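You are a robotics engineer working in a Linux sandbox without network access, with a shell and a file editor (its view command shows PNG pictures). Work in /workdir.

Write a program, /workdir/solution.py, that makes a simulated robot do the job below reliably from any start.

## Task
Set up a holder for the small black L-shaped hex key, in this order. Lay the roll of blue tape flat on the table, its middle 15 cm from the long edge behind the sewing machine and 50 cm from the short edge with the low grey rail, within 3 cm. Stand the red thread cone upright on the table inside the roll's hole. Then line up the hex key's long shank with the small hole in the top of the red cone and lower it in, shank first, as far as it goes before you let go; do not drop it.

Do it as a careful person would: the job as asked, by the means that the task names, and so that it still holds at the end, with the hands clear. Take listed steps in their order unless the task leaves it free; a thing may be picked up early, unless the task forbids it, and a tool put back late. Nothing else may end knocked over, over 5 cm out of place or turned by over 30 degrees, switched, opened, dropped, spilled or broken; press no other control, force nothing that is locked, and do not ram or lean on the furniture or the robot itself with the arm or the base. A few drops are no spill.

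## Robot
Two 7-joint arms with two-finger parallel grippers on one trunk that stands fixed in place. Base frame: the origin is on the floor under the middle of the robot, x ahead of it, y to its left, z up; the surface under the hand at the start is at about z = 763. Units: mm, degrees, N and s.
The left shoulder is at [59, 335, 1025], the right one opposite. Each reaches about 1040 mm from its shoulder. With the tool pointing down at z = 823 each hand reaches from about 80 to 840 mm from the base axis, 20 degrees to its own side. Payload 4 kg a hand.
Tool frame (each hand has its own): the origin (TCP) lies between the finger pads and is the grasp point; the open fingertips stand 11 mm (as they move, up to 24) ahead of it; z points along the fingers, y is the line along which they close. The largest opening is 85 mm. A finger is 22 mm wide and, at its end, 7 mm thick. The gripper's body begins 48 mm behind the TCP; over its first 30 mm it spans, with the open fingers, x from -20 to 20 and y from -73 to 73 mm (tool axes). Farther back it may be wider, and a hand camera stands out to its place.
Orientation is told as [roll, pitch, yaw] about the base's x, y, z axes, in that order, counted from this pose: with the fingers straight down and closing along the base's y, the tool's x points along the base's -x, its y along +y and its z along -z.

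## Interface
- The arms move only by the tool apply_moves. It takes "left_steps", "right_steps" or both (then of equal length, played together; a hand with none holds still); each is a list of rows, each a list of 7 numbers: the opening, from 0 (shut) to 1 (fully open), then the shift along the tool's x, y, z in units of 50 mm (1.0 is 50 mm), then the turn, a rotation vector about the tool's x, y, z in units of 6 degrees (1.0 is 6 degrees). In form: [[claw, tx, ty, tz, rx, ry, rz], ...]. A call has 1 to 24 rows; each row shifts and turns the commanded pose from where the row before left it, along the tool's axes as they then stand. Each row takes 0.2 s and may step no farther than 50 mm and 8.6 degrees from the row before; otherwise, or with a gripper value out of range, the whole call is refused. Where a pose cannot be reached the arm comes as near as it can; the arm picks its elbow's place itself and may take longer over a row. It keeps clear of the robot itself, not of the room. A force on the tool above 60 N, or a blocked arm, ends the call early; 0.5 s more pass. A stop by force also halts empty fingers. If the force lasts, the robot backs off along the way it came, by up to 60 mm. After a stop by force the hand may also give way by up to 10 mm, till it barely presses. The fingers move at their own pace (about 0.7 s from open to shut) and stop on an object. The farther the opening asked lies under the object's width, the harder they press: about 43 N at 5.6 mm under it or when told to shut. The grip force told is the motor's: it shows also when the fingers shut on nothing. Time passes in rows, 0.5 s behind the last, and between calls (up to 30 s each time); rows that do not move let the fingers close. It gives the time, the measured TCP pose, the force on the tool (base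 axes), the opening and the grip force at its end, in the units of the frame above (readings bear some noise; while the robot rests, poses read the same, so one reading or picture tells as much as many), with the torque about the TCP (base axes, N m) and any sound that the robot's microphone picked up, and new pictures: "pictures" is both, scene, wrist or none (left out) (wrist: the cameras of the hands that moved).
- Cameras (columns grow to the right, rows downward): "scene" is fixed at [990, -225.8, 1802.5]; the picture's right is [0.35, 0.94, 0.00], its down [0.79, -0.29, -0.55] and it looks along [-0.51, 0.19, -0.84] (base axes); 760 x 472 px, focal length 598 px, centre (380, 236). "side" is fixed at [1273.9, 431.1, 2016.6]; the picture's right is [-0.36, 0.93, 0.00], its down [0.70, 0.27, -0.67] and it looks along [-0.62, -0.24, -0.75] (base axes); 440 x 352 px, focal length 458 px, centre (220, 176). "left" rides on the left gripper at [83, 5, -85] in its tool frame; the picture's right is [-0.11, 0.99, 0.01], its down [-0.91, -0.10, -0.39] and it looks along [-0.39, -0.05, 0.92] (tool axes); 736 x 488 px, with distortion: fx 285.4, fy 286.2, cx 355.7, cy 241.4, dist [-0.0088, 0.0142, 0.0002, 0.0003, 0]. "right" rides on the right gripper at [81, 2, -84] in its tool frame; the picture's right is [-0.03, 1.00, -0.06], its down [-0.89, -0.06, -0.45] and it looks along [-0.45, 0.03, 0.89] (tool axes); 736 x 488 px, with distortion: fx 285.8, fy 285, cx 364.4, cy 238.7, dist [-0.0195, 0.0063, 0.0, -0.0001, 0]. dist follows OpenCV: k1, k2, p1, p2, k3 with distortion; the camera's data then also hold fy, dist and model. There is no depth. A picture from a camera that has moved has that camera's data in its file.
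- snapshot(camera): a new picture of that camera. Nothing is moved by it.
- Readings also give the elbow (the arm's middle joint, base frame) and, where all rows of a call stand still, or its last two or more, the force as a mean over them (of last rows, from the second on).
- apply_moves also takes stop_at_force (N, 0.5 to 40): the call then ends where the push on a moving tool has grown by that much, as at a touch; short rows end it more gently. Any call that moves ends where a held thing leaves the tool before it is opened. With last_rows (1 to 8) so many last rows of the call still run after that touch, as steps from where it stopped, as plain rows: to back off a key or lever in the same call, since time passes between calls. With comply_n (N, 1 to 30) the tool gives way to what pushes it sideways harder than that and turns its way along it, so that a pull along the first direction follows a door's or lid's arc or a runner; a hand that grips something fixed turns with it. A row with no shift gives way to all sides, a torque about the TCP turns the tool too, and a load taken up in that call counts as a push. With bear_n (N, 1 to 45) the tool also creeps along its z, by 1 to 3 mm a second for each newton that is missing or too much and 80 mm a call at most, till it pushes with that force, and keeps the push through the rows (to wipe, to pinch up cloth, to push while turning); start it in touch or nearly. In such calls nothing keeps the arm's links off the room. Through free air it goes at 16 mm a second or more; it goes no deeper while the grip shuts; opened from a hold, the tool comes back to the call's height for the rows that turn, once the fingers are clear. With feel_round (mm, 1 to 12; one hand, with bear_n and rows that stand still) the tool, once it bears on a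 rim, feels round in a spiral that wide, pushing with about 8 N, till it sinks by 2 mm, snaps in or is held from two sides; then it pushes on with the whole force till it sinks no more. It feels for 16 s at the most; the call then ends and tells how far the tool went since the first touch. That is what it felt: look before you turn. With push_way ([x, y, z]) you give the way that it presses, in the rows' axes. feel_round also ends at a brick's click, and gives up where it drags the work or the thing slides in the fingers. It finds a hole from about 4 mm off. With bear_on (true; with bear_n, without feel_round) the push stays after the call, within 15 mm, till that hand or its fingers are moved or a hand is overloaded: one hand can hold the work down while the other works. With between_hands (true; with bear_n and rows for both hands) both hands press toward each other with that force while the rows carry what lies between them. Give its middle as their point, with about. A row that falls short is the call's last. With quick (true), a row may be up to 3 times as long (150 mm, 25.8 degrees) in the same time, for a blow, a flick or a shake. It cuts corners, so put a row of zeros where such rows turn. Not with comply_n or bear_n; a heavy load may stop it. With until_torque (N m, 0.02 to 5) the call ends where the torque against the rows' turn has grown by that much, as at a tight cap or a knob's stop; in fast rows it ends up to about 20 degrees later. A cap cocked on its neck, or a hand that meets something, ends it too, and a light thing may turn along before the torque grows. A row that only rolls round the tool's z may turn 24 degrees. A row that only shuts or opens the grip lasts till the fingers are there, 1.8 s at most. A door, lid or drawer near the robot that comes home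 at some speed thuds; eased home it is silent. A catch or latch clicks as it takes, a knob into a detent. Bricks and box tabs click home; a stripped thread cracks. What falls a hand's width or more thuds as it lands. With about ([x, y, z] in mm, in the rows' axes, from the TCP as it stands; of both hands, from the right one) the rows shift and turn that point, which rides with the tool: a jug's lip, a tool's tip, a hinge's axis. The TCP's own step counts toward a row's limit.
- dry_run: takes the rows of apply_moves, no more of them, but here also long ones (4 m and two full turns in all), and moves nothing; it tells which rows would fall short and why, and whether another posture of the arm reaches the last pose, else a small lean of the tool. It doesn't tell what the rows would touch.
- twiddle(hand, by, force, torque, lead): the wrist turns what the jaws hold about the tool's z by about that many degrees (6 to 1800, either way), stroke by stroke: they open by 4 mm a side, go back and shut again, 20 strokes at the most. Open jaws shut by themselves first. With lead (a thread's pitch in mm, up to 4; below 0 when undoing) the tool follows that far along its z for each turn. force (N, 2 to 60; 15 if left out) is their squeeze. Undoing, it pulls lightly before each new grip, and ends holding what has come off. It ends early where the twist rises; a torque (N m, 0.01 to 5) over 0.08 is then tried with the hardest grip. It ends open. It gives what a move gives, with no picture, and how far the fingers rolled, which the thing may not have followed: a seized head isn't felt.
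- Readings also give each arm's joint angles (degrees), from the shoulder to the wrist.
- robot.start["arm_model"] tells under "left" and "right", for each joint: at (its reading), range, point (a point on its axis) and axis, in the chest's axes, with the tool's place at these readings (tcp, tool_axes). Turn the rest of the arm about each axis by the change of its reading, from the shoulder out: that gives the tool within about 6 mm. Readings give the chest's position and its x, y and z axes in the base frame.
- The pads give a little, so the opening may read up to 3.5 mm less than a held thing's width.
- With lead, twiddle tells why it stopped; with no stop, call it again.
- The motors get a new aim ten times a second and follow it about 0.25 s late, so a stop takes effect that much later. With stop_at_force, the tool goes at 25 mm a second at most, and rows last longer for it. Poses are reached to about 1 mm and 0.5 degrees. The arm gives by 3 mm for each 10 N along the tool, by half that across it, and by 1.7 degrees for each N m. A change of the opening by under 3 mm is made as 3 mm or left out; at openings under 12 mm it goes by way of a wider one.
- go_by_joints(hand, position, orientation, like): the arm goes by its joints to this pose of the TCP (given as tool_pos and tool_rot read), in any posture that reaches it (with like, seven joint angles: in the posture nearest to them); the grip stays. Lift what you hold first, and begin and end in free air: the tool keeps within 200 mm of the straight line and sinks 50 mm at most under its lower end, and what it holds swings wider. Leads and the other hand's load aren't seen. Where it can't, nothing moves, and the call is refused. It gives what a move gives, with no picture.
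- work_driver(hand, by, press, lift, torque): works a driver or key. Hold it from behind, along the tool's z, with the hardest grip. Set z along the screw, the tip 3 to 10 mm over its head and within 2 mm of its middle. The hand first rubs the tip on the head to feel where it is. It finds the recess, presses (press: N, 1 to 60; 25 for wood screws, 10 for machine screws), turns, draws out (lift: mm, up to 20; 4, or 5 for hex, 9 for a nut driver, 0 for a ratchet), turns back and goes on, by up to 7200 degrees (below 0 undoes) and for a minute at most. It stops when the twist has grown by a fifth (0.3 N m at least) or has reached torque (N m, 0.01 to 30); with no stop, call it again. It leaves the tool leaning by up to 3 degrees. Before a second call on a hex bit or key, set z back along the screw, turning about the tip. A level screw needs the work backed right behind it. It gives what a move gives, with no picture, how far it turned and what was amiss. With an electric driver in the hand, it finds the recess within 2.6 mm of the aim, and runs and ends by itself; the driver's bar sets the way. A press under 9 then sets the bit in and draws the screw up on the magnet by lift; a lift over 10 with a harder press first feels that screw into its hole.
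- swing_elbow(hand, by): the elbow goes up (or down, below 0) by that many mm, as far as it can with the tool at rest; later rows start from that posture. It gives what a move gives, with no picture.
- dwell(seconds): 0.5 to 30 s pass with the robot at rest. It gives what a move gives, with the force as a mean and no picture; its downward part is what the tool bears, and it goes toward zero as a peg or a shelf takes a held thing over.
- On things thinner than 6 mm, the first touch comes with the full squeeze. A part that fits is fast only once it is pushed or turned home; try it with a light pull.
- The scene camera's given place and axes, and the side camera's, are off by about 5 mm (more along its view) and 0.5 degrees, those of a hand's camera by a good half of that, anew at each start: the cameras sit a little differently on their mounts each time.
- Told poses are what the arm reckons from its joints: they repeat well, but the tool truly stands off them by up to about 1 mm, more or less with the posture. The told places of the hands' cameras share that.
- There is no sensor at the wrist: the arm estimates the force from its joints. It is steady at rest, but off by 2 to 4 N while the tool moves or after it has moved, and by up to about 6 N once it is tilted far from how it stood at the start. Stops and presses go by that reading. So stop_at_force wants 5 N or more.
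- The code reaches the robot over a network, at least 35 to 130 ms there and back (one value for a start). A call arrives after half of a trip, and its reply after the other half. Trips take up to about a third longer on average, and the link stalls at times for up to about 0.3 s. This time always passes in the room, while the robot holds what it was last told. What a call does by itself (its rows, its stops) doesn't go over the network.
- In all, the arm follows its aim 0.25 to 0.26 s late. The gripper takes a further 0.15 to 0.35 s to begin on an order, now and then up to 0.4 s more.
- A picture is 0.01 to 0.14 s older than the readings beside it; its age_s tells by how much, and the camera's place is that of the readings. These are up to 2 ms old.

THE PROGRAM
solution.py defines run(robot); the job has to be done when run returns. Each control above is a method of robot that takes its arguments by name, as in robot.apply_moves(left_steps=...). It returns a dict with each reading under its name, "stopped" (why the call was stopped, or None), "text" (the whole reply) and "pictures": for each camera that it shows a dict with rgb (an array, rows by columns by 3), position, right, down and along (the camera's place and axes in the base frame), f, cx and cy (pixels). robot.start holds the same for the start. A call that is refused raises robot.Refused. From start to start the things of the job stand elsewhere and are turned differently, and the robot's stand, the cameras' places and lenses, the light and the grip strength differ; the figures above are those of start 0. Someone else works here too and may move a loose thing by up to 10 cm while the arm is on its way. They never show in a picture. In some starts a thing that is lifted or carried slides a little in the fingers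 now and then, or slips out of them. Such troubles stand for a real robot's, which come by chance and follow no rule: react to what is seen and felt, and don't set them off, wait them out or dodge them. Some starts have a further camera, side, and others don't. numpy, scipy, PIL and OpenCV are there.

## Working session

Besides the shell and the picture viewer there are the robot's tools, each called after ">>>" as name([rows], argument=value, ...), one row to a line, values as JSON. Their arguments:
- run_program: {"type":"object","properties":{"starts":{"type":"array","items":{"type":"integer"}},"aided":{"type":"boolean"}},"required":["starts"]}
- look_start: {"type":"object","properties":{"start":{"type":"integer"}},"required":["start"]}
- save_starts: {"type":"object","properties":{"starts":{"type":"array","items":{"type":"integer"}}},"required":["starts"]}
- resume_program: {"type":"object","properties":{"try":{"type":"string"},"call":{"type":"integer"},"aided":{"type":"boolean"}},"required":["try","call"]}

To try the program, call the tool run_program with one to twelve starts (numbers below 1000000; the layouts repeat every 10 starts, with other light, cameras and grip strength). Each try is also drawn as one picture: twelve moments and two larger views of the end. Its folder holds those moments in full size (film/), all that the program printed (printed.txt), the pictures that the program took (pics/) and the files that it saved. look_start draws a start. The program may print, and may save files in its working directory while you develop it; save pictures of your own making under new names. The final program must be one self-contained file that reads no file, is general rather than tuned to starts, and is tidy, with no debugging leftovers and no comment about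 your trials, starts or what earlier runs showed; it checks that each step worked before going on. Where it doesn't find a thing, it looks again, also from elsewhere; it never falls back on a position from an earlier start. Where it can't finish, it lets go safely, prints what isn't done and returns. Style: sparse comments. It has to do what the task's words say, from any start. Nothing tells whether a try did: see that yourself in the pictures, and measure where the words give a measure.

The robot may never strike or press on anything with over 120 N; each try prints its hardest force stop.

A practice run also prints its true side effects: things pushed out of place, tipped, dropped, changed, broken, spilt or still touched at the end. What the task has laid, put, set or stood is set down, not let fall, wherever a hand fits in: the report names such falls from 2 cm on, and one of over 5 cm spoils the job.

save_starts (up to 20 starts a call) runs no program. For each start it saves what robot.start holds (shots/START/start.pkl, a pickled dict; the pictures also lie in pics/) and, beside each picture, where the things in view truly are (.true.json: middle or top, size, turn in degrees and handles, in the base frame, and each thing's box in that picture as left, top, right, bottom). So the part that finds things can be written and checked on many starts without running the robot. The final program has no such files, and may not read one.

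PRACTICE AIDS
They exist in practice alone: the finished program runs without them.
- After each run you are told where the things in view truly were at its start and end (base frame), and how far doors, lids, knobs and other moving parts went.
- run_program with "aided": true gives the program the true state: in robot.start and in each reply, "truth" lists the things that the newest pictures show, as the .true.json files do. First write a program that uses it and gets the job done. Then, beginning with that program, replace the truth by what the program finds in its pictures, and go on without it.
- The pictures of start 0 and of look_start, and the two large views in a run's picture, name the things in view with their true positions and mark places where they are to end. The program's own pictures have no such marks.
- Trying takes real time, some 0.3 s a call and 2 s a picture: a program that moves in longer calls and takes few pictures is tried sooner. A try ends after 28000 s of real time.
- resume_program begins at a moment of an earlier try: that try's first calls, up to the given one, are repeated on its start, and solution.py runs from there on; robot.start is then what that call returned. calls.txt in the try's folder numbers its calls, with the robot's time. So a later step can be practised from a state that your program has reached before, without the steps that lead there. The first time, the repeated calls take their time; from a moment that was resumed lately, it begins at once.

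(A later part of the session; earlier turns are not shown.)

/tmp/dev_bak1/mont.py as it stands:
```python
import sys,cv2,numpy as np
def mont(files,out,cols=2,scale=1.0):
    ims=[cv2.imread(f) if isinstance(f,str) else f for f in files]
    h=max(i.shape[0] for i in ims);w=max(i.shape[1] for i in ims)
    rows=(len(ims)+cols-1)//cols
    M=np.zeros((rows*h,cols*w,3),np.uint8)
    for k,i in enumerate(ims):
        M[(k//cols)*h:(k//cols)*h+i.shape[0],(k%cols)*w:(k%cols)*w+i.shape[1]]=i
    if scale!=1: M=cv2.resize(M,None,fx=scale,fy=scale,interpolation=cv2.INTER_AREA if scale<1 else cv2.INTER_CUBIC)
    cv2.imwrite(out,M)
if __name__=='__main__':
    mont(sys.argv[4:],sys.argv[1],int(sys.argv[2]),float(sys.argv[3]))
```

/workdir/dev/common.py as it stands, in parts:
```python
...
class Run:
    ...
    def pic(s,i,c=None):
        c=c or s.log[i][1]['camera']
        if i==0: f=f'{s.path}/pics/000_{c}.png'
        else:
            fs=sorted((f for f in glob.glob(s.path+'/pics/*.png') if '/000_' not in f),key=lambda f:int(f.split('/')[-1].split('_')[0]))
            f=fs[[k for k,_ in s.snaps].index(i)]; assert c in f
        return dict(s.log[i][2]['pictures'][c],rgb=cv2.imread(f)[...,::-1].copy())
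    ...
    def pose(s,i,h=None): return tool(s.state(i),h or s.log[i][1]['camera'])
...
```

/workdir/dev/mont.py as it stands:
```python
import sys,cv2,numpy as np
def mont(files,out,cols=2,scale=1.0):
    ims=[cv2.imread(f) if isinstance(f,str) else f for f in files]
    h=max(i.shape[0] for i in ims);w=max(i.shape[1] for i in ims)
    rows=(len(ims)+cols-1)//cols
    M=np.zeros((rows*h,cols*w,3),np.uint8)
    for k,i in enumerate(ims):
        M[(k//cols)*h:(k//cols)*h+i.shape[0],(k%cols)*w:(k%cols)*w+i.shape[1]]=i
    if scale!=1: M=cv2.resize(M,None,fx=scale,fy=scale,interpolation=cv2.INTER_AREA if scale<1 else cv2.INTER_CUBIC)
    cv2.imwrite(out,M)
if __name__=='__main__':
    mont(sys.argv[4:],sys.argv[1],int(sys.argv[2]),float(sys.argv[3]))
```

>>> run_program(starts=[1,2,3,4], aided=true)

```text
start 1: the program ran to its end; ended at 361 s after 214 calls; force stops 0; side effects: none; picture: runs/007_start1/film.png
truly, at the start (base frame, mm): masking tape middle [706.0, -33.0, 765.0], turned -5.0 degrees; table's back leaf top [739.0, 37.0, 752.0], turned 45.0 degrees; red thread cone middle [803.0, 217.0, 811.0], turned 128.0 degrees; hex key middle [413.0, -147.0, 753.0], turned 124.0 degrees
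truly, at the end (base frame, mm): masking tape middle [665.0, -49.0, 765.0], turned -4.0 degrees; table's back leaf top [739.0, 37.0, 752.0], turned 45.0 degrees; red thread cone middle [666.0, -49.0, 811.0], turned 132.0 degrees; hex key middle [414.0, -147.0, 753.0], turned 124.0 degrees; blue thread cone middle [957.0, 207.0, 811.0], turned 86.0 degrees; brown patch middle [746.0, -358.0, 856.0], its own corners [[749.0, -446.0, 856.0], [832.0, -338.0, 856.0], [743.0, -269.0, 856.0], [660.0, -377.0, 856.0]], 100% lying open; brown patch middle [746.0, -359.0, 854.0], its own corners [[750.0, -445.0, 853.0], [834.0, -347.0, 854.0], [751.0, -271.0, 854.0], [659.0, -370.0, 854.0]], 100% lying open; brown patch middle [747.0, -360.0, 855.0], its own corners [[739.0, -448.0, 855.0], [834.0, -360.0, 855.0], [756.0, -272.0, 855.0], [660.0, -368.0, 855.0]], 100% lying open; tied bundle of patches middle [744.0, -357.0, 837.0], turned 46.0 degrees; brown patch middle [597.0, -480.0, 768.0], its own corners [[553.0, -556.0, 768.0], [680.0, -509.0, 768.0], [641.0, -403.0, 768.0], [513.0, -451.0, 768.0]], 100% lying open; tied bundle of patches middle [748.0, -357.0, 805.0], turned 48.0 degrees; brown patch middle [597.0, -482.0, 767.0], its own corners [[557.0, -560.0, 767.0], [681.0, -507.0, 767.0], [629.0, -401.0, 767.0], [512.0, -457.0, 767.0]], 100% lying open; tied bundle of patches middle [599.0, -483.0, 759.0], turned 17.0 degrees
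truly, parts that move: foot lifter lever turns from 0 (shut) to 80 (open) degrees: 80 at the start, 80 to 80 on the way, 80 at the end
Setback: the red cone is no longer where it was
Setback: the right hand did not get where it was sent: stopped in row 3 (right hand): the held thing left the tool; the commanded pose is now the measured one
Setback: the hex key is not in the fingers
Setback: the right hand did not get where it was sent: stopped in row 3 (right hand): the held thing left the tool; the commanded pose is now the measured one
Setback: the right hand did not get where it was sent: stopped in row 3 (right hand): the held thing left the tool; the commanded pose is now the measured one
Setback: the right hand did not get where it was sent: stopped in row 3 (right hand): the held thing left the tool; the commanded pose is now the measured one
Not done: lowering the key into the cone

start 2: the program ran to its end; ended at 377 s after 250 calls; force stops 0; side effects: none; picture: runs/007_start2/film.png
truly, at the start (base frame, mm): masking tape middle [476.0, 206.0, 768.0], turned 108.0 degrees; table's back leaf top [362.0, 120.0, 757.0], turned 89.0 degrees; red thread cone middle [331.0, 270.0, 816.0], turned 120.0 degrees; hex key middle [332.0, -113.0, 758.0], turned -104.0 degrees; blue thread cone middle [386.0, 380.0, 816.0], turned 117.0 degrees; brown patch middle [643.0, -156.0, 859.0], its own corners [[708.0, -217.0, 859.0], [691.0, -82.0, 859.0], [580.0, -96.0, 859.0], [596.0, -230.0, 859.0]], 100% lying open; brown patch middle [645.0, -157.0, 856.0], its own corners [[708.0, -216.0, 856.0], [699.0, -87.0, 856.0], [586.0, -91.0, 856.0], [591.0, -226.0, 856.0]], 100% lying open; brown patch middle [646.0, -157.0, 858.0], its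 own corners [[702.0, -226.0, 858.0], [709.0, -96.0, 858.0], [591.0, -88.0, 858.0], [589.0, -224.0, 858.0]], 100% lying open; tied bundle of patches middle [641.0, -157.0, 839.0], turned 91.0 degrees; tied bundle of patches middle [644.0, -155.0, 807.0], turned 92.0 degrees; tied bundle of patches middle [643.0, -154.0, 774.0], turned 92.0 degrees
truly, at the end (base frame, mm): masking tape middle [369.0, 15.0, 768.0], turned 108.0 degrees; table's back leaf top [362.0, 120.0, 757.0], turned 89.0 degrees; red thread cone middle [368.0, 15.0, 816.0], turned 119.0 degrees; hex key middle [332.0, -113.0, 758.0], turned -104.0 degrees; blue thread cone middle [386.0, 380.0, 816.0], turned 117.0 degrees; brown patch middle [643.0, -156.0, 859.0], its own corners [[708.0, -217.0, 859.0], [691.0, -82.0, 859.0], [580.0, -96.0, 859.0], [596.0, -230.0, 859.0]], 100% lying open; brown patch middle [645.0, -157.0, 856.0], its own corners [[708.0, -216.0, 856.0], [699.0, -87.0, 856.0], [586.0, -91.0, 856.0], [591.0, -226.0, 856.0]], 100% lying open; brown patch middle [646.0, -157.0, 858.0], its own corners [[702.0, -226.0, 858.0], [709.0, -96.0, 858.0], [591.0, -88.0, 858.0], [589.0, -224.0, 858.0]], 100% lying open; brown thread cone middle [579.0, 548.0, 843.0], turned 89.0 degrees; tied bundle of patches middle [641.0, -157.0, 839.0], turned 91.0 degrees; brown patch middle [623.0, -348.0, 775.0], its own corners [[645.0, -433.0, 775.0], [703.0, -311.0, 775.0], [601.0, -263.0, 775.0], [543.0, -385.0, 776.0]], 100% lying open; tied bundle of patches middle [644.0, -155.0, 807.0], turned 92.0 degrees; brown patch middle [624.0, -350.0, 774.0], its own corners [[650.0, -434.0, 774.0], [702.0, -309.0, 774.0], [591.0, -269.0, 774.0], [546.0, -391.0, 774.0]], 100% lying open
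truly, parts that move: foot lifter lever turns from 0 (shut) to 80 (open) degrees: 80 at the start, 80 to 80 on the way, 80 at the end; foot pressure knob turns from -180 (shut) to 180 (open) degrees: 0 at the start, 0 to 0 on the way, 0 at the end; winder latch turns from 0 (shut) to 22 (open) degrees: 0 at the start, 0 to 0 on the way, 0 at the end; bobbin slide plate slides from 0 (shut) to 50 (open) mm: 0 at the start, 0 to 0 on the way, 0 at the end
Not done: standing the cone in the roll; lowering the key into the cone

start 3: the program ran to its end; ended at 226 s after 136 calls; force stops 0; side effects: none; picture: runs/007_start3/film.png
truly, at the start (base frame, mm): masking tape middle [733.0, 197.0, 770.0], turned 108.0 degrees; table's back leaf top [621.0, 147.0, 758.0], turned 92.0 degrees; red thread cone middle [532.0, 157.0, 817.0], turned 130.0 degrees; hex key middle [581.0, -180.0, 760.0], turned -29.0 degrees; blue thread cone middle [653.0, 409.0, 817.0], turned 129.0 degrees
truly, at the end (base frame, mm): masking tape middle [634.0, 37.0, 770.0], turned 109.0 degrees; table's back leaf top [621.0, 147.0, 758.0], turned 92.0 degrees; red thread cone middle [631.0, 37.0, 817.0], turned 131.0 degrees; hex key middle [607.0, 33.0, 833.0], turned 6.0 degrees; blue thread cone middle [653.0, 409.0, 817.0], turned 129.0 degrees; brown patch middle [916.0, -116.0, 861.0], its own corners [[983.0, -173.0, 861.0], [960.0, -40.0, 861.0], [849.0, -58.0, 861.0], [872.0, -192.0, 861.0]], 100% lying open; brown patch middle [917.0, -116.0, 858.0], its own corners [[983.0, -173.0, 858.0], [968.0, -44.0, 858.0], [856.0, -53.0, 858.0], [867.0, -188.0, 858.0]], 100% lying open; brown patch middle [919.0, -116.0, 859.0], its own corners [[978.0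, -182.0, 859.0], [978.0, -53.0, 859.0], [860.0, -51.0, 859.0], [865.0, -186.0, 859.0]], 100% lying open; tied bundle of patches middle [914.0, -117.0, 841.0], turned 93.0 degrees; brown thread cone middle [817.0, 584.0, 844.0], turned 92.0 degrees; tied bundle of patches middle [917.0, -114.0, 809.0], turned 95.0 degrees; brown patch middle [905.0, -308.0, 776.0], its own corners [[931.0, -392.0, 776.0], [983.0, -267.0, 776.0], [878.0, -224.0, 776.0], [827.0, -350.0, 776.0]], 100% lying open; brown patch middle [906.0, -310.0, 775.0], its own corners [[937.0, -392.0, 775.0], [982.0, -264.0, 775.0], [869.0, -231.0, 775.0], [830.0, -355.0, 775.0]], 100% lying open
truly, parts that move: foot lifter lever turns from 0 (shut) to 80 (open) degrees: 80 at the start, 80 to 80 on the way, 80 at the end; foot pressure knob turns from -180 (shut) to 180 (open) degrees: 0 at the start, 0 to 0 on the way, 0 at the end; winder latch turns from 0 (shut) to 22 (open) degrees: 0 at the start, 0 to 0 on the way, 0 at the end; bobbin slide plate slides from 0 (shut) to 50 (open) mm: 0 at the start, 0 to 0 on the way, 0 at the end
Setback: the hex key is not in the fingers
The holder is set up, with the key in it.

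start 4: the program ran to its end; ended at 296 s after 206 calls; force stops 1, the hardest at 60 N; side effects: none; picture: runs/007_start4/film.png
truly, at the start (base frame, mm): masking tape middle [293.0, -53.0, 770.0], turned -156.0 degrees; table's back leaf top [357.0, 28.0, 758.0], turned 87.0 degrees; red thread cone middle [294.0, 283.0, 817.0], turned -136.0 degrees; hex key middle [468.0, -277.0, 760.0], turned 127.0 degrees; brown patch middle [629.0, -258.0, 863.0], its own corners [[690.0, -321.0, 863.0], [679.0, -186.0, 863.0], [567.0, -195.0, 863.0], [578.0, -331.0, 863.0]], 100% lying open; brown patch middle [630.0, -259.0, 860.0], its own corners [[691.0, -321.0, 860.0], [686.0, -191.0, 860.0], [574.0, -191.0, 860.0], [573.0, -327.0, 860.0]], 100% lying open; brown patch middle [631.0, -259.0, 861.0], its own corners [[684.0, -330.0, 861.0], [696.0, -201.0, 861.0], [578.0, -189.0, 861.0], [572.0, -324.0, 861.0]], 100% lying open; tied bundle of patches middle [627.0, -259.0, 844.0], turned 89.0 degrees; blue thread cone middle [407.0, 281.0, 817.0], turned 90.0 degrees; tied bundle of patches middle [630.0, -257.0, 812.0], turned 90.0 degrees; foot pressure knob middle [815.0, -36.0, 1030.0], turned to 0.0 degrees (shut -180.0, open 180.0); foot lifter lever middle [758.0, -23.0, 873.0], turned to 80.0 degrees (shut 0.0, open 80.0); tied bundle of patches middle [628.0, -256.0, 777.0], turned 90.0 degrees; brown thread cone middle [588.0, 448.0, 844.0], turned 87.0 degrees
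truly, at the end (base frame, mm): masking tape middle [360.0, -81.0, 770.0], turned -157.0 degrees; table's back leaf top [357.0, 28.0, 758.0], turned 87.0 degrees; red thread cone middle [360.0, -81.0, 817.0], turned -136.0 degrees; hex key middle [483.0, -272.0, 760.0], turned 137.0 degrees; blue thread cone middle [407.0, 281.0, 817.0], turned 90.0 degrees; brown patch middle [629.0, -258.0, 863.0], its own corners [[690.0, -321.0, 863.0], [679.0, -186.0, 863.0], [567.0, -195.0, 863.0], [578.0, -331.0, 863.0]], 100% lying open; brown patch middle [630.0, -259.0, 860.0], its own corners [[691.0, -321.0, 860.0], [686.0, -191.0, 860.0], [574.0, -191.0, 860.0], [573.0, -327.0, 860.0]], 100% lying open; brown patch middle [631.0, -259.0, 861.0], its own corners [[684.0, -330.0, 861.0], [696.0, -201.0, 861.0], [578.0, -189.0, 861.0], [572.0, -324.0, 861.0]], 100% lying open; tied bundle of patches middle [627.0, -259.0, 844.0], turned 89.0 degrees; brown thread cone middle [588.0, 448.0, 844.0], turned 87.0 degrees; tied bundle of patches middle [630.0, -257.0, 812.0], turned 90.0 degrees; brown patch middle [601.0, -449.0, 775.0], its own corners [[620.0, -535.0, 775.0], [682.0, -414.0, 775.0], [582.0, -363.0, 775.0], [520.0, -484.0, 775.0]], 100% lying open; brown patch middle [603.0, -451.0, 773.0], its own corners [[626.0, -536.0, 773.0], [682.0, -412.0, 773.0], [572.0, -369.0, 773.0], [523.0, -489.0, 773.0]], 100% lying open
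truly, parts that move: foot pressure knob turns from -180 (shut) to 180 (open) degrees: 0 at the start, 0 to 0 on the way, 0 at the end; foot lifter lever turns from 0 (shut) to 80 (open) degrees: 80 at the start, 80 to 80 on the way, 80 at the end
Setback: the right hand did not get where it was sent: stopped in row 3 (right hand): the held thing left the tool; the commanded pose is now the measured one
Setback: the right hand did not get where it was sent: stopped in row 3 (right hand): the held thing left the tool; the commanded pose is now the measured one
Setback: the right hand did not get where it was sent: stopped in row 3 (right hand): the held thing left the tool; the commanded pose is now the measured one
Setback: the hex key is not in the fingers
Setback: the right hand did not get where it was sent: stopped in row 3 (right hand): the held thing left the tool; the commanded pose is now the measured one
Setback: the hex key is not in the fingers
Setback: the hex key is not in the fingers
Setback: the hex key is not in the fingers
Not done: lowering the key into the cone
```

```bash
cd /workdir; for s in 4; do grep -A400 '== insert_key' runs/007_start$s/dev.txt | grep -v 'locate 2 r' | cut -c1-175 | head -90; done
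```

```text
== insert_key
   #61 go_by right t 104.4 [ 429.  -250.   986.9] F [-1.0, -2.1, -1.4] w 85.0 0.1 q [ 10.  13.  -3. 103.   1.  64.  24.] dq 3 
   #62 apply right t 106.1 [ 428.7 -250.8  901.7] F [-0.5, -1.4, -2.4] w 20.3 0.1 q [ 12.  20.  -0. 112.   0.  48.  24.]  
 locate 1 hex key at [ 468.1 -277.3  758.8] size [ 93.6 -34.7] tilt 90.0  ERR [ 0.1 -0.3 -1.2] true tilt 0 size 95.0
   #64 apply right t 107.4 [ 429.3 -248.3  830.3] F [-0.6, 1.3, -1.4] w 20.3 0.0 q [ 12.  28.  -1. 117.   0.  36.  24.]  
 locate 1 hex key at [ 468.3 -276.9  758.8] size [ 93.4 -35.2] tilt 90.0  ERR [ 0.3  0.1 -1.2] true tilt 0 size 95.0
   #66 apply right t 108.3 [ 428.9 -249.7  829.1] F [0.2, 3.3, -0.7] w 20.3 0.1 q [ 11.  28.  -1. 117.   0.  35.  25.]  
   #67 apply right t 109.3 [ 429.1 -248.9  796. ] F [0.9, -0.5, -2.1] w 20.3 0.2 q [ 12.  32.  -0. 119.   1.  29.  24.]  
   #68 apply right t 112.4 [ 429.2 -248.6  782.3] F [0.2, 1.1, -1.8] w 20.3 0.0 q [ 12.  34.  -1. 119.   1.  26.  24.]  stopped in row 13 (right hand): the force on the tool c
 feel short 9.3
 close_in True hex key at [ 468.7 -276.5  760.1] size [ 92.4 -35.2] tilt 90.0  ERR [0.7 0.5 0.1] true tilt 0 size 95.0
   #70 apply right t 114.3 [ 430.2 -248.6  784.5] F [-0.9, 0.8, 3.2] w 0.0 22.8 q [ 12.  34.  -1. 119.   1.  26.  24.]  
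   #71 apply right t 115.2 [ 429.  -248.1  797.6] F [-0.5, -0.4, -0.9] w 0.0 24.5 q [ 12.  32.  -1. 119.   1.  29.  24.]  stopped in row 3 (right hand): the held thing left th
!! SETBACK the right hand did not get where it was sent: stopped in row 3 (right hand): the held thing left the tool; the commanded pose is now the measured one
== recover
   #72 apply right t 116.8 [ 429.1 -248.2  797.5] F [-0.3, -0.4, -1.0] w 19.9 0.1 q [ 12.  32.  -1. 119.   1.  29.  24.]  
   #73 apply right t 118.2 [ 428.8 -248.3  843.2] F [-0.5, -0.3, -0.4] w 19.9 0.1 q [ 11.  26.  -1. 117.   1.  37.  24.]  
== survey
   #74 apply right t 119.7 [ 427.8 -248.5  988. ] F [-0.3, -0.3, -0.2] w 19.9 0.0 q [ 11.  13.  -2. 103.   0.  64.  24.]  
   #75 go_by right t 122.8 [ 321.  -367.4 1111.7] F [1.5, -0.9, -1.5] w 19.9 0.1 q [-42. -19.  -1. 116. -28.  75.  52.] dq 2 
   #76 apply right t 125.0 [ 321.1 -367.2 1112. ] F [1.6, -0.9, -1.6] w 84.7 0.0 q [-42. -19.  -1. 116. -28.  75.  51.]  
 locate 2 hex key at [ 468.1 -278.3  758.8] size [ 93.1 -34.1] tilt 90.0  ERR [ 0.1 -2.3 -1.2] true tilt 0 size 95.0
== insert_key
   #79 go_by right t 128.6 [ 429.6 -249.6  986.9] F [-0.3, 0.0, -1.8] w 84.7 0.0 q [ 11.  13.  -1. 103.   0.  64.  25.] dq 1 
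   #80 apply right t 130.3 [ 428.7 -250.1  901.6] F [0.4, -0.7, -1.2] w 19.9 0.1 q [ 11.  20.  -1. 112.   1.  49.  25.]  
 locate 1 hex key at [ 468.4 -276.6  758.8] size [ 93.3 -35. ] tilt 90.0  ERR [ 0.4 -0.6 -1.2] true tilt 0 size 95.0
   #82 apply right t 131.6 [ 430.  -248.8  831.1] F [-0.5, -1.3, 0.4] w 19.9 0.0 q [ 11.  28.  -1. 117.   1.  35.  24.]  
 locate 1 hex key at [ 468.3 -276.3  758.8] size [ 93.6 -35.3] tilt 90.0  ERR [ 0.3 -0.3 -1.2] true tilt 0 size 95.0
   #84 apply right t 132.5 [ 428.4 -248.6  829. ] F [-0.1, 0.0, -1.4] w 19.9 0.0 q [ 12.  28.  -1. 117.   1.  35.  23.]  
   #85 apply right t 133.5 [ 428.8 -248.1  795.7] F [-0.1, -0.3, -0.9] w 19.9 0.1 q [ 12.  32.  -1. 119.   1.  29.  24.]  
   #86 apply right t 136.7 [ 429.4 -248.2  782.3] F [-0.8, 0.4, 1.2] w 19.9 0.1 q [ 11.  34.  -1. 119.   1.  27.  24.]  stopped in row 12 (right hand): the force on the tool c
 feel short 9.3
 close_in True hex key at [ 468.9 -276.1  760.1] size [ 92.3 -35.2] tilt 90.0  ERR [ 0.9 -0.1  0.1] true tilt 0 size 95.0
   #88 apply right t 138.1 [ 429.7 -248.1  784.7] F [-1.0, -0.9, 3.4] w 0.0 22.7 q [ 11.  34.  -1. 119.   1.  28.  24.]  stopped in row 1 (right hand): the force on the tool p
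   #89 apply right t 139.0 [ 429.5 -247.8  798.2] F [0.2, -0.2, -0.1] w 0.0 24.6 q [ 11.  32.  -1. 118.   1.  30.  24.]  stopped in row 3 (right hand): the held thing left the
!! SETBACK the right hand did not get where it was sent: stopped in row 3 (right hand): the held thing left the tool; the commanded pose is now the measured one
== recover
   #90 apply right t 140.6 [ 429.6 -247.8  798.2] F [0.4, -0.2, -0.2] w 19.9 0.2 q [ 11.  32.  -1. 118.   1.  30.  24.]  
   #91 apply right t 141.9 [ 429.6 -248.4  843.4] F [-0.1, -1.1, -1.5] w 19.9 0.1 q [ 11.  26.  -2. 116.   1.  38.  24.]  
== survey
   #92 apply right t 143.5 [ 429.8 -248.5  988. ] F [0.1, -0.1, -2.1] w 19.9 0.1 q [ 10.  13.  -2. 103.   0.  64.  24.]  
   #93 go_by right t 146.5 [ 321.5 -367.1 1111.4] F [2.6, 0.7, -1.7] w 19.9 0.0 q [-41. -19.  -1. 116. -28.  75.  51.] dq 2 
   #94 apply right t 148.5 [ 321.2 -367.3 1111.9] F [2.6, -0.2, -1.8] w 85.0 0.1 q [-41. -19.  -1. 116. -28.  75.  51.]  
 locate 2 hex key at [ 467.6 -278.2  758.8] size [ 92.7 -34. ] tilt 90.0  ERR [-0.4 -2.2 -1.2] true tilt 0 size 95.0
== insert_key
   #97 go_by right t 152.2 [ 429.3 -249.1  986.8] F [-0.9, -1.4, -0.5] w 85.0 0.2 q [ 10.  13.  -3. 103.   1.  64.  24.] dq 3 
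   #98 apply right t 153.8 [ 429.1 -249.9  901.2] F [-2.0, 0.9, -0.3] w 19.6 0.0 q [ 12.  20.  -0. 112.   0.  48.  25.]  
 locate 1 hex key at [ 468.4 -276.8  758.8] size [ 93.4 -34.7] tilt 90.0  ERR [ 0.4 -0.8 -1.2] true tilt 0 size 95.0
   #100 apply right t 155.2 [ 428.6 -248.9  830.8] F [-0.8, -1.0, -1.4] w 19.6 0.1 q [ 12.  28.  -1. 117.   0.  35.  25.]  
 locate 1 hex key at [ 468.6 -276.4  758.8] size [ 93.6 -35. ] tilt 90.0  ERR [ 0.6 -0.4 -1.2] true tilt 0 size 95.0
   #102 apply right t 156.1 [ 430.  -248.4  828.9] F [-0.2, -1.9, -2.5] w 19.6 0.0 q [ 12.  28.  -0. 116.   1.  36.  24.]  
   #103 apply right t 157.1 [ 428.9 -248.3  796.5] F [-0.7, 0.2, -0.8] w 19.6 0.1 q [ 12.  32.  -1. 118.   0.  29.  24.]  
   #104 apply right t 160.1 [ 429.4 -248.5  782.3] F [-1.1, -0.9, 0.4] w 19.6 0.1 q [ 12.  34.  -1. 119.   1.  27.  24.]  stopped in row 12 (right hand): the force on the tool
 feel short 9.3
 close_in True hex key at [ 469.  -276.   760.1] size [ 92.3 -35.2] tilt 90.0  ERR [ 1.  -0.   0.1] true tilt 0 size 95.0
   #106 apply right t 161.9 [ 430.3 -248.1  784.9] F [0.2, -0.4, 3.8] w 0.0 22.8 q [ 12.  34.  -1. 119.   0.  27.  24.]  
   #107 apply right t 162.8 [ 428.8 -248.5  796.4] F [0.0, 0.2, 1.3] w 0.0 25.9 q [ 12.  32.  -1. 119.   1.  29.  24.]  stopped in row 3 (right hand): the held thing left the 
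!! SETBACK the right hand did not get where it was sent: stopped in row 3 (right hand): the held thing left the tool; the commanded pose is now the measured one
== recover
   #108 apply right t 164.6 [ 428.7 -248.6  796.1] F [0.3, 0.2, 0.6] w 19.9 0.1 q [ 12.  32.  -1. 119.   1.  29.  24.]  
   #109 apply right t 165.9 [ 428.7 -248.6  841.2] F [0.7, 0.4, -0.2] w 19.9 0.1 q [ 11.  26.  -1. 116.   1.  37.  24.]  
== survey
   #110 apply right t 167.7 [ 428.1 -248.9  987.2] F [-0.1, 0.4, -0.8] w 19.9 0.1 q [ 11.  13.  -2. 103.   0.  64.  24.]  
   #111 go_by right t 170.7 [ 320.9 -366.6 1112.1] F [0.5, -1.3, -0.9] w 19.9 0.0 q [-41. -19.  -1. 116. -28.  75.  51.] dq 2 
   #112 apply right t 173.1 [ 321.  -366.6 1112.2] F [0.4, -1.2, -1.0] w 85.0 0.2 q [-41. -19.  -1. 116. -28.  75.  51.]  
 locate 2 hex key at [ 469.9 -278.1  758.8] size [ 92.9 -34. ] tilt 90.0  ERR [-0.1 -2.1 -1.2] true tilt 0 size 95.0
== insert_key
   #115 go_by right t 176.8 [ 431.7 -248.9  986.9] F [0.0, -0.7, -0.7] w 85.0 0.0 q [ 11.  14.  -1. 102.   0.  64.  24.] dq 1 
   #116 apply right t 178.5 [ 431.9 -248.9  901.6] F [-1.9, -0.4, -0.3] w 20.3 0.0 q [ 12.  20.  -1. 111.   1.  48.  23.]  
 locate 1 hex key at [ 470.5 -276.6  758.8] size [ 93.5 -34.7] tilt 90.0  ERR [ 0.5 -0.6 -1.2] true tilt 0 size 95.0
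   #118 apply right t 179.8 [ 430.9 -248.4  830.3] F [-1.6, 0.1, -1.7] w 19.9 0.0 q [ 11.  28.  -1. 116.   0.  36.  24.]  
 locate 1 hex key at [ 470.4 -276.3  758.8] size [ 93.6 -35.1] tilt 90.0  ERR [ 0.4 -0.3 -1.2] true tilt 0 size 95.0
   #120 apply right t 180.7 [ 432.4 -247.2  829.6] F [0.6, 0.9, -1.5] w 19.9 0.1 q [ 11.  28.  -1. 116.   1.  35.  24.]  
   #121 apply right t 181.7 [ 431.3 -249.7  795.7] F [-0.3, -0.3, -1.6] w 19.9 0.1 q [ 12.  32.  -0. 118.   1.  29.  23.]  
   #122 apply right t 184.9 [ 431.9 -247.1  782.5] F [-1.5, -2.0, -1.0] w 20.3 0.0 q [ 12.  34.  -1. 119.   1.  26.  23.]  stopped in row 13 (right hand): the force on the too
 feel short 9.6
 close_in True hex key at [ 471.2 -275.6  760.3] size [ 92.3 -35.1] tilt 90.0  ERR [1.2 0.4 0.3] true tilt 0 size 95.0
   #124 apply right t 186.8 [ 432.2 -247.3  784.5] F [-0.4, -1.1, 3.9] w 0.0 24.3 q [ 12.  34.  -1. 119.   1.  26.  23.]  
   #125 apply right t 188.0 [ 431.1 -247.5  800.3] F [-2.5, 0.7, -0.6] w 0.0 24.3 q [ 12.  32.  -1. 118.   1.  29.  23.]  
!! SETBACK the hex key is not in the fingers
== recover
   #127 apply right t 189.8 [ 431.3 -247.5  800.2] F [-2.3, 0.7, -0.5] w 19.9 0.0 q [ 12.  32.  -1. 118.   1.  29.  23.]  
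   #128 apply right t 191.2 [ 431.7 -247.3  845.7] F [-0.4, 0.4, -1.4] w 19.9 0.1 q [ 11.  26.  -2. 116.   1.  38.  23.]  
== survey
   #129 apply right t 192.9 [ 430.8 -247.7  987.8] F [-0.1, -0.7, -2.6] w 19.9 0.1 q [ 11.  13.  -2. 102.   1.  64.  24.]  
   #130 go_by right t 196.0 [ 321.6 -366.9 1112. ] F [0.4, -1.3, -1.5] w 19.9 0.0 q [-41. -19.  -1. 116. -28.  75.  51.] dq 2 
   #131 apply right t 197.9 [ 321.7 -366.9 1111.9] F [0.5, -1.3, -1.6] w 85.0 0.1 q [-41. -19.  -1. 116. -28.  75.  51.]  
 locate 2 hex key at [ 473.4 -281.   758.8] size [ 93.  -33.8] tilt 90.0  ERR [ 0.4 -2.  -1.2] true tilt 0 size 95.0
== insert_key
   #134 go_by right t 201.7 [ 435.4 -251.9  987. ] F [-0.4, 1.4, -1.6] w 85.0 0.0 q [ 10.  14.  -1. 102.   0.  64.  25.] dq 1 
```

```bash
cd /workdir && grep -v '^   #' runs/007_start2/dev.txt | cut -c1-175 | head -50
```

```text
== survey
 locate 2 roll at [475.5 205.6 768.7] size [52.7] tilt 0.0  ERR [-0.5 -0.4  0.7] true tilt 0 size 106.0
 locate 2 red cone at [330.5 270.6 815.9] size [118.] tilt 0.0  ERR [-0.5  0.6 -0.1] true tilt 0 size 68.0
 locate 2 hex key at [ 329.9 -109.8  758.3] size [ 93.4 -34.1] tilt 90.0  ERR [-2.1  3.2  0.3] true tilt 0 size 95.0
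 feel short 20.3
 locate 2 roll at [475.5 205.7 769. ] size [52.7] tilt 0.0  ERR [-0.5 -0.3  1. ] true tilt 0 size 106.0
table [369.7  14.  757.2] [100.   -1.3   0. ]
goal ERR [-1.4  4.2  0.2] [(array([-3.4,  0.5,  3.3]), np.float64(0.7692307692307693)), (array([-0. , -0.9, -1.3]), np.float64(0.8333333333333334))]
== survey
 locate 2 roll at [475.6 205.7 769.1] size [52.7] tilt 0.0  ERR [-0.4 -0.3  1.1] true tilt 0 size 106.0
 locate 2 red cone at [330.6 270.7 816.3] size [118.] tilt 0.0  ERR [-0.4  0.7  0.3] true tilt 0 size 68.0
 locate 2 hex key at [ 330.1 -109.2  758.7] size [ 93.3 -34.2] tilt 90.0  ERR [-1.9  3.8  0.7] true tilt 0 size 95.0
== lay_roll
 locate 1 roll at [475.7 205.2 769. ] size [52.7] tilt 0.0  ERR [-0.3 -0.8  1. ] true tilt 0 size 106.0
 locate 1 roll at [476.2 204.9 768.9] size [52.4] tilt 0.0  ERR [ 0.2 -1.1  0.9] true tilt 0 size 106.0
 feel short 0.0
 close_in True roll at [476.2 204.6 768.9] size [52.3] tilt 0.0  ERR [ 0.2 -1.4  0.9] true tilt 0 size 106.0
 hold roll at [476.  203.3 786.5] size [52.3] tilt 0.2  ERR [-0.  -0.7 -0.5] true tilt 0 size 106.0 shares ['0.76'] moved [-0.2  0.9  0.3] [ 0.2 -0.3 -0.1]
== set_down
 hold roll at [370.   13.5 786.8] size [52.3] tilt 0.3  ERR [ 0.  -0.5 -0.2] true tilt 0 size 106.0 shares ['0.77'] moved [-0.2 -0.2 -0.1] [ 0.   0.  -0.2]
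 feel short 9.8
== survey
 locate 2 roll at [369.   15.4 768.8] size [53.] tilt 0.0  ERR [-1.   1.4  0.8] true tilt 0 size 106.0
 locate 2 red cone at [330.8 270.8 816.2] size [118.] tilt 0.0  ERR [-0.2  0.8  0.2] true tilt 0 size 68.0
 locate 2 hex key at [ 330.5 -108.7  758.7] size [ 93.4 -34.2] tilt 90.0  ERR [-1.5  4.3  0.7] true tilt 0 size 95.0
== stand_cone
 locate 1 red cone at [330.8 269.9 816.2] size [118.] tilt 0.0  ERR [-0.2 -0.1  0.2] true tilt 0 size 68.0
 locate 1 red cone at [330.9 269.7 816.2] size [118.] tilt 0.0  ERR [-0.1 -0.3  0.2] true tilt 0 size 68.0
 feel short 0.0
 close_in True red cone at [331.1 269.8 816.1] size [117.8] tilt 0.0  ERR [ 0.1 -0.2  0.1] true tilt 0 size 68.0
 hold red cone at [331.1 269.6 854.6] size [117.8] tilt 0.7  ERR [ 1.1 -0.4  1.6] true tilt 0 size 68.0 shares ['0.75'] moved [-1.2 -0.5 -0.9] [-0.  -0.8 -0.2]
== set_down
 hold red cone at [368.4  14.6 854.3] size [117.8] tilt 0.4  ERR [ 1.4 -0.4  1.3] true tilt 1 size 68.0 shares ['0.81'] moved [0.  0.  0.3] [0.1 0.1 0.1]
 roll_in roll at [369.9  13.8 768.7] size [52.6] tilt 0.0  ERR [-0.1 -0.2  0.7] true tilt 0 size 106.0
 feel short 11.2
== survey
 locate 2 roll at [369.1  15.5 768.9] size [52.9] tilt 0.0  ERR [-0.9  1.5  0.9] true tilt 0 size 106.0
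 locate 2 red cone at [369.7  19.4 824.9] size [118.] tilt 8.8  ERR [0.7 6.4 8.9] true tilt 0 size 68.0
 locate 2 hex key at [ 330.1 -109.4  758.7] size [ 93.4 -34.3] tilt 90.0  ERR [-1.9  3.6  0.7] true tilt 0 size 95.0
== stand_cone
 locate 1 red cone at [368.7  13.1 816.2] size [118.] tilt 0.0  ERR [-0.3  0.1  0.2] true tilt 0 size 68.0
 close_in False red cone at [368.7  13.1 816.2] size [118.] tilt 0.0  ERR [-0.3  0.1  0.2] true tilt 0 size 68.0
 locate 1 red cone at [369.5  12.7 816.3] size [118.] tilt 0.0  ERR [ 0.5 -0.3  0.3] true tilt 0 size 68.0
 locate 1 red cone at [369.4  12.8 816.2] size [118.] tilt 0.0  ERR [ 0.4 -0.2  0.2] true tilt 0 size 68.0
 feel short 0.0
 close_in True red cone at [369.7  12.3 816.1] size [117.8] tilt 0.0  ERR [ 0.7 -0.7  0.1] true tilt 0 size 68.0
 hold red cone at [370.   12.2 854.9] size [117.8] tilt 0.6  ERR [ 1.  -0.8  0.9] true tilt 0 size 68.0 shares ['0.83'] moved [-0.1 -0.2 -0.9] [ 0.2 -0.6  0. ]
== put_aside
== set_down
 hold red cone at [431.6 183.2 854.2] size [117.8] tilt 0.3  ERR [ 0.6 -0.8  1.2] true tilt 1 size 68.0 shares ['0.76'] moved [-0.5 -0.  -0.2] [ 0.  -0.3  0.1]
```

```bash
cd /workdir && for s in 007_start1 007_start3 006_start0; do echo $s; grep -B2 -A3 'close_in True hex' runs/$s/dev.txt | grep -v -e '^--' -e recover | sed 's/q \[[^]]*\]//' | cut -c1-165; done; grep -A1 'close_in True r' runs/007_start4/dev.txt | cut -c1-120;  grep -B2 -A2 'close_in True hex' runs/007_start4/dev.txt | grep '#' | sed 's/q \[[^]]*\]//' | cut -c1-120 | tail -12
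```

```text
007_start1
   #79 apply right t 128.3 [ 421.1 -130.8  775.8] F [-1.3, -0.6, 2.5] w 20.0 0.1   stopped in row 13 (right hand): the force on the tool changed by as much as was as
 feel short 7.8
 close_in True hex key at [ 414.2 -149.9  753.6] size [ 91.3 -34.5] tilt 90.0  ERR [ 1.2 -2.9  0.6] true tilt 0 size 95.0
   #81 apply right t 130.3 [ 422.  -129.9  778.1] F [-1.0, 0.1, 4.6] w 0.0 81.8   
   #82 apply right t 131.3 [ 421.5 -130.5  791.1] F [-1.4, -0.1, -1.4] w 0.0 71.7   stopped in row 3 (right hand): the held thing left the tool; the commanded pose i
!! SETBACK the right hand did not get where it was sent: stopped in row 3 (right hand): the held thing left the tool; the commanded pose is now the measured one
   #145 apply right t 235.8 [ 421.5 -132.1  775.7] F [-0.9, 0.1, 2.0] w 19.6 0.1   stopped in row 15 (right hand): the force on the tool changed by as much as was as
 feel short 7.7
 close_in True hex key at [ 413.9 -149.9  753.5] size [ 91.2 -34.5] tilt 90.0  ERR [ 0.9 -2.9  0.5] true tilt 0 size 95.0
   #147 apply right t 237.6 [ 422.3 -131.8  778. ] F [-2.1, 0.1, 4.3] w 0.0 72.9   
   #148 apply right t 238.8 [ 421.6 -131.9  793.7] F [0.2, 1.3, -0.9] w 0.0 73.5   
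!! SETBACK the hex key is not in the fingers
   #166 apply right t 271.7 [ 419.6 -131.3  775.8] F [-2.1, 0.0, 1.8] w 19.6 0.1   stopped in row 14 (right hand): the force on the tool changed by as much as was as
 feel short 7.8
 close_in True hex key at [ 412.8 -150.2  753.6] size [ 91.5 -34.5] tilt 90.0  ERR [ 0.8 -2.2  0.6] true tilt 0 size 95.0
   #168 apply right t 273.9 [ 420.5 -130.5  778.2] F [-1.9, 1.1, 5.0] w 0.0 81.7   
   #169 apply right t 274.8 [ 419.8 -130.7  789.3] F [-2.4, 0.7, -1.1] w 0.0 73.2   stopped in row 3 (right hand): the held thing left the tool; the commanded pose i
!! SETBACK the right hand did not get where it was sent: stopped in row 3 (right hand): the held thing left the tool; the commanded pose is now the measured one
   #186 apply right t 308.0 [ 420.3 -131.   775.8] F [-1.6, 1.0, 0.8] w 20.0 0.0   stopped in row 15 (right hand): the force on the tool changed by as much as was as
 feel short 7.8
 close_in True hex key at [ 413.4 -149.7  753.6] size [ 91.5 -31.3] tilt 90.0  ERR [ 1.4 -2.7  0.6] true tilt 0 size 95.0
   #188 apply right t 309.8 [ 421.4 -130.8  778.3] F [-2.0, 1.1, 4.7] w 0.0 81.9   
   #189 apply right t 310.8 [ 420.5 -131.2  791.1] F [-0.9, 0.4, -1.7] w 0.0 72.8   stopped in row 3 (right hand): the held thing left the tool; the commanded pose i
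!! SETBACK the right hand did not get where it was sent: stopped in row 3 (right hand): the held thing left the tool; the commanded pose is now the measured one
   #206 apply right t 343.5 [ 422.  -131.8  775.9] F [-1.0, 0.4, 1.1] w 19.6 0.4   stopped in row 15 (right hand): the force on the tool changed by as much as was as
 feel short 7.9
 close_in True hex key at [ 413.7 -149.9  753.7] size [ 90.9 -30.2] tilt 90.0  ERR [ 0.7 -2.9  0.7] true tilt 0 size 95.0
   #208 apply right t 345.7 [ 423.1 -131.1  778.3] F [-0.1, 0.1, 4.0] w 0.0 81.0   
   #209 apply right t 346.6 [ 422.1 -132.4  790.5] F [0.0, -0.5, -1.2] w 0.0 73.0   stopped in row 3 (right hand): the held thing left the tool; the commanded pose i
!! SETBACK the right hand did not get where it was sent: stopped in row 3 (right hand): the held thing left the tool; the commanded pose is now the measured one
007_start3
   #81 apply right t 128.2 [ 657.8 -130.2  782.4] F [2.0, 2.0, 1.2] w 19.9 0.1   stopped in row 13 (right hand): the force on the tool changed by as much as was aske
 feel short 9.0
 close_in True hex key at [ 616.  -105.5  760.2] size [ 92.7 -34.7] tilt 90.0  ERR [-1.  -0.5  0.2] true tilt 0 size 95.0
   #83 apply right t 130.3 [ 658.4 -129.6  784.9] F [3.0, 1.4, 1.0] w 0.0 45.0   stopped in row 2 (right hand): the held thing left the tool; the commanded pose is n
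   #84 apply right t 131.5 [ 659.2 -129.2  802.6] F [0.4, 0.6, -1.8] w 0.0 44.7   
!! SETBACK the hex key is not in the fingers
   #100 apply right t 166.6 [ 659.1 -131.5  782.2] F [0.5, 0.3, 2.3] w 19.9 0.0   stopped in row 13 (right hand): the force on the tool changed by as much as was ask
 feel short 8.9
 close_in True hex key at [ 617.  -107.5  760. ] size [ 92.7 -34.7] tilt 90.0  ERR [-1.  -0.5 -0. ] true tilt 0 size 95.0
   #102 apply right t 168.5 [ 659.1 -131.5  782.2] F [1.1, 1.5, 1.5] w 2.9 50.6   
   #103 apply right t 169.7 [ 658.4 -131.7  800.4] F [0.8, 2.4, -1.1] w 2.9 50.6   
 hold hex key at [ 616.2 -107.7  778.6] size [ 92.7 -34.7] tilt 89.6  ERR [-0.8 -0.7  0.6] true tilt 0 size 95.0 shares ['0.92'] moved [ 0.2  0.1 -0.7] [0.4 0.  0.1]
006_start0
   #64 apply right t 103.8 [ 544.5 -114.6  786.8] F [-1.6, -0.1, -0.8] w 20.0 0.0   stopped in row 14 (right hand): the force on the tool changed by as much as was a
 feel short 8.2
 close_in True hex key at [550.1 -66.9 764.6] size [93.  34.7] tilt 90.0  ERR [-0.9  0.1  0.6] true tilt 0 size 95.0
   #66 apply right t 105.7 [ 544.5 -114.6  786.9] F [-1.6, -0.1, -0.9] w 2.8 37.4   
   #67 apply right t 106.8 [ 544.7 -114.7  805.1] F [-1.3, -0.3, -1.4] w 2.8 37.1   
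 hold hex key at [549.5 -67.5 782.6] size [93.  34.7] tilt 89.2  ERR [-1.5  0.5  0.6] true tilt 0 size 95.0 shares ['1.00'] moved [ 0.8 -0.7 -0.6] [0.9 0.6 0.3]
 close_in True roll at [293.5 -53.4 768.9] size [52.3] tilt 0.0  ERR [ 0.5 -0.4 -1.1] true tilt 0 size 105.0
   #22 apply right t 44.6 [322.3 -87.2 787.5] F [-0.6, -1.3, -0.3] w 16.4 32.5 q [ 42.  32.  -1. 123.   1.  25.  -4.]  
--
 close_in True red cone at [295.3 282.1 816.5] size [117.9] tilt 0.0  ERR [ 1.3 -0.9 -0.5] true tilt 0 size 68.0
   #45 apply left t 74.8 [294.5 282.5 862.4] F [-0.2, 0.0, 0.2] w 44.8 32.4 q [  9.  10.  -3. 138.   1.  32.   8.]  
   #141 apply right t 209.7 [ 434.4 -251.4  782.4] F [1.1, -0.4, 0.0] w 19.6 0.0   stopped in row 12 (right hand): the f
   #143 apply right t 211.6 [ 435.4 -251.4  784.7] F [-1.0, 1.1, 4.3] w 0.0 23.4   
   #144 apply right t 212.5 [ 434.2 -251.5  796.2] F [-0.1, 0.1, -1.5] w 0.0 26.6   stopped in row 3 (right hand): the h
   #159 apply right t 234.0 [ 434.4 -251.6  782.3] F [-0.2, -0.8, 0.3] w 20.3 0.1   stopped in row 13 (right hand): the 
   #161 apply right t 235.9 [ 435.1 -251.3  784.1] F [-0.8, -0.2, 4.6] w 0.0 23.8   
   #162 apply right t 237.0 [ 434.8 -251.4  799.7] F [0.3, -1.1, -2.8] w 0.0 23.6   
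   #178 apply right t 258.2 [ 437.2 -253.1  782.4] F [-1.2, 0.0, 0.7] w 20.3 0.2   stopped in row 12 (right hand): the f
   #180 apply right t 259.9 [ 438.7 -252.8  784.8] F [0.6, -1.0, 4.7] w 0.0 24.0   
   #181 apply right t 261.0 [ 436.9 -253.3  800.6] F [-0.1, 0.5, -1.4] w 0.0 23.6   
   #197 apply right t 282.8 [ 441.7 -253.7  782.2] F [-0.2, -0.5, 0.0] w 20.3 0.0   stopped in row 13 (right hand): the 
   #199 apply right t 284.6 [ 442.7 -253.8  784.4] F [-0.1, 0.0, 5.1] w 0.0 23.4   
   #200 apply right t 285.8 [ 441.4 -253.8  800.4] F [-0.2, -0.8, -0.8] w 0.0 23.4   
```

```bash
cd /workdir && cat > dev/t1.py <<'E'
exec(open('dev/common.py').read())
r=Run('007_start4')
print(r.log[88][2]['text'][:1500])
print(r.log[68][2]['text'][:600])
ims=[r.pic(i)['rgb'][150:400,230:480,::-1] for i in (69,126)]
r=Run('007_start3'); print([ (i,c,r.pose(i)[0][2]) for i,c in r.snaps if r.pose(i)[0][2]<805])
ims+=[r.pic(i)['rgb'][150:400,230:480,::-1] for i,c in r.snaps if r.pose(i)[0][2]<805 and c=='right']
mont(ims,'dev/m1.png',3,2)
E
python dev/t1.py
```

```text
time: 138.1
left_tool_pos: [340.5, 232.2, 1111.9]
left_tool_rot: [10.9, 23.8, 151.6]
left_ft_force: [-1.1, -0.3, -1.0]
left_mean force: [-0.83, -0.18, -0.65]
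left_torque: [0.07, -0.23, -0.04]
left_grip_width: 85.0
left_grasp_force: 0.0
left_joint angles: [-2.1, -15.3, 1.2, 112.8, -22.9, 69.3, 39.8]
left_elbow: [-51.1, 331.1, 1431.0]
right_tool_pos: [429.7, -248.1, 784.7]
right_tool_rot: [-0.2, -0.1, -142.8]
right_ft_force: [-1.0, -0.9, 3.4]
right_mean force: [-0.76, 0.47, 1.94]
right_torque: [0.18, -0.26, -0.07]
right_grip_width: 0.0
right_grasp_force: 22.7
right_joint angles: [11.3, 34.1, -1.2, 118.6, 1.2, 27.5, 23.9]
right_elbow: [292.0, -289.0, 1373.0]
right joints allow a turn about the tool's z of: [260.0, -210.0]
chest position: [-0.3, 0.2, 1024.8]
chest axes: [[1.0, 0.0, 0.0001], [0.0, 1.0, 0.0], [-0.0001, 0.0, 1.0]]
stops so far: 1, the hardest at 60 N
stopped in row 1 (right hand): the force on the tool passed its limit at 60 N (the readings are from after the stop); the commanded pose is now the measured one
time: 112.4
left_tool_pos: [340.6, 232.2, 1111.9]
left_tool_rot: [10.9, 23.8, 151.6]
left_ft_force: [0.1, -0.4, 0.7]
left_torque: [0.21, 0.09, -0.05]
left_grip_width: 85.0
left_grasp_force: 0.2
left_joint angles: [-2.1, -15.3, 1.2, 112.8, -22.9, 69.3, 39.8]
left_elbow: [-51.1, 331.1, 1431.0]
right_tool_pos: [429.2, -248.6, 782.3]
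right_tool_rot: [0.1, 0.3, -142.9]
right_ft_force: [0.2, 1.1, -1.8]
right_torque: [-0.17, -0.09, 0.13]
right_grip_width: 20.3
right_grasp_force: 0.0
right_joint angles: [11.7, 34.2, -0.6, 119.3, 0.7, 26.3, 24.3]
right_elbow: [292.0, -286.8, 1373.2]
right joints allow 
[(21, 'left', np.float64(788.5)), (68, 'right', np.float64(782.3)), (82, 'right', np.float64(782.4)), (85, 'right', np.float64(802.6)), (101, 'right', np.float64(782.2)), (104, 'right', np.float64(800.4))]
```

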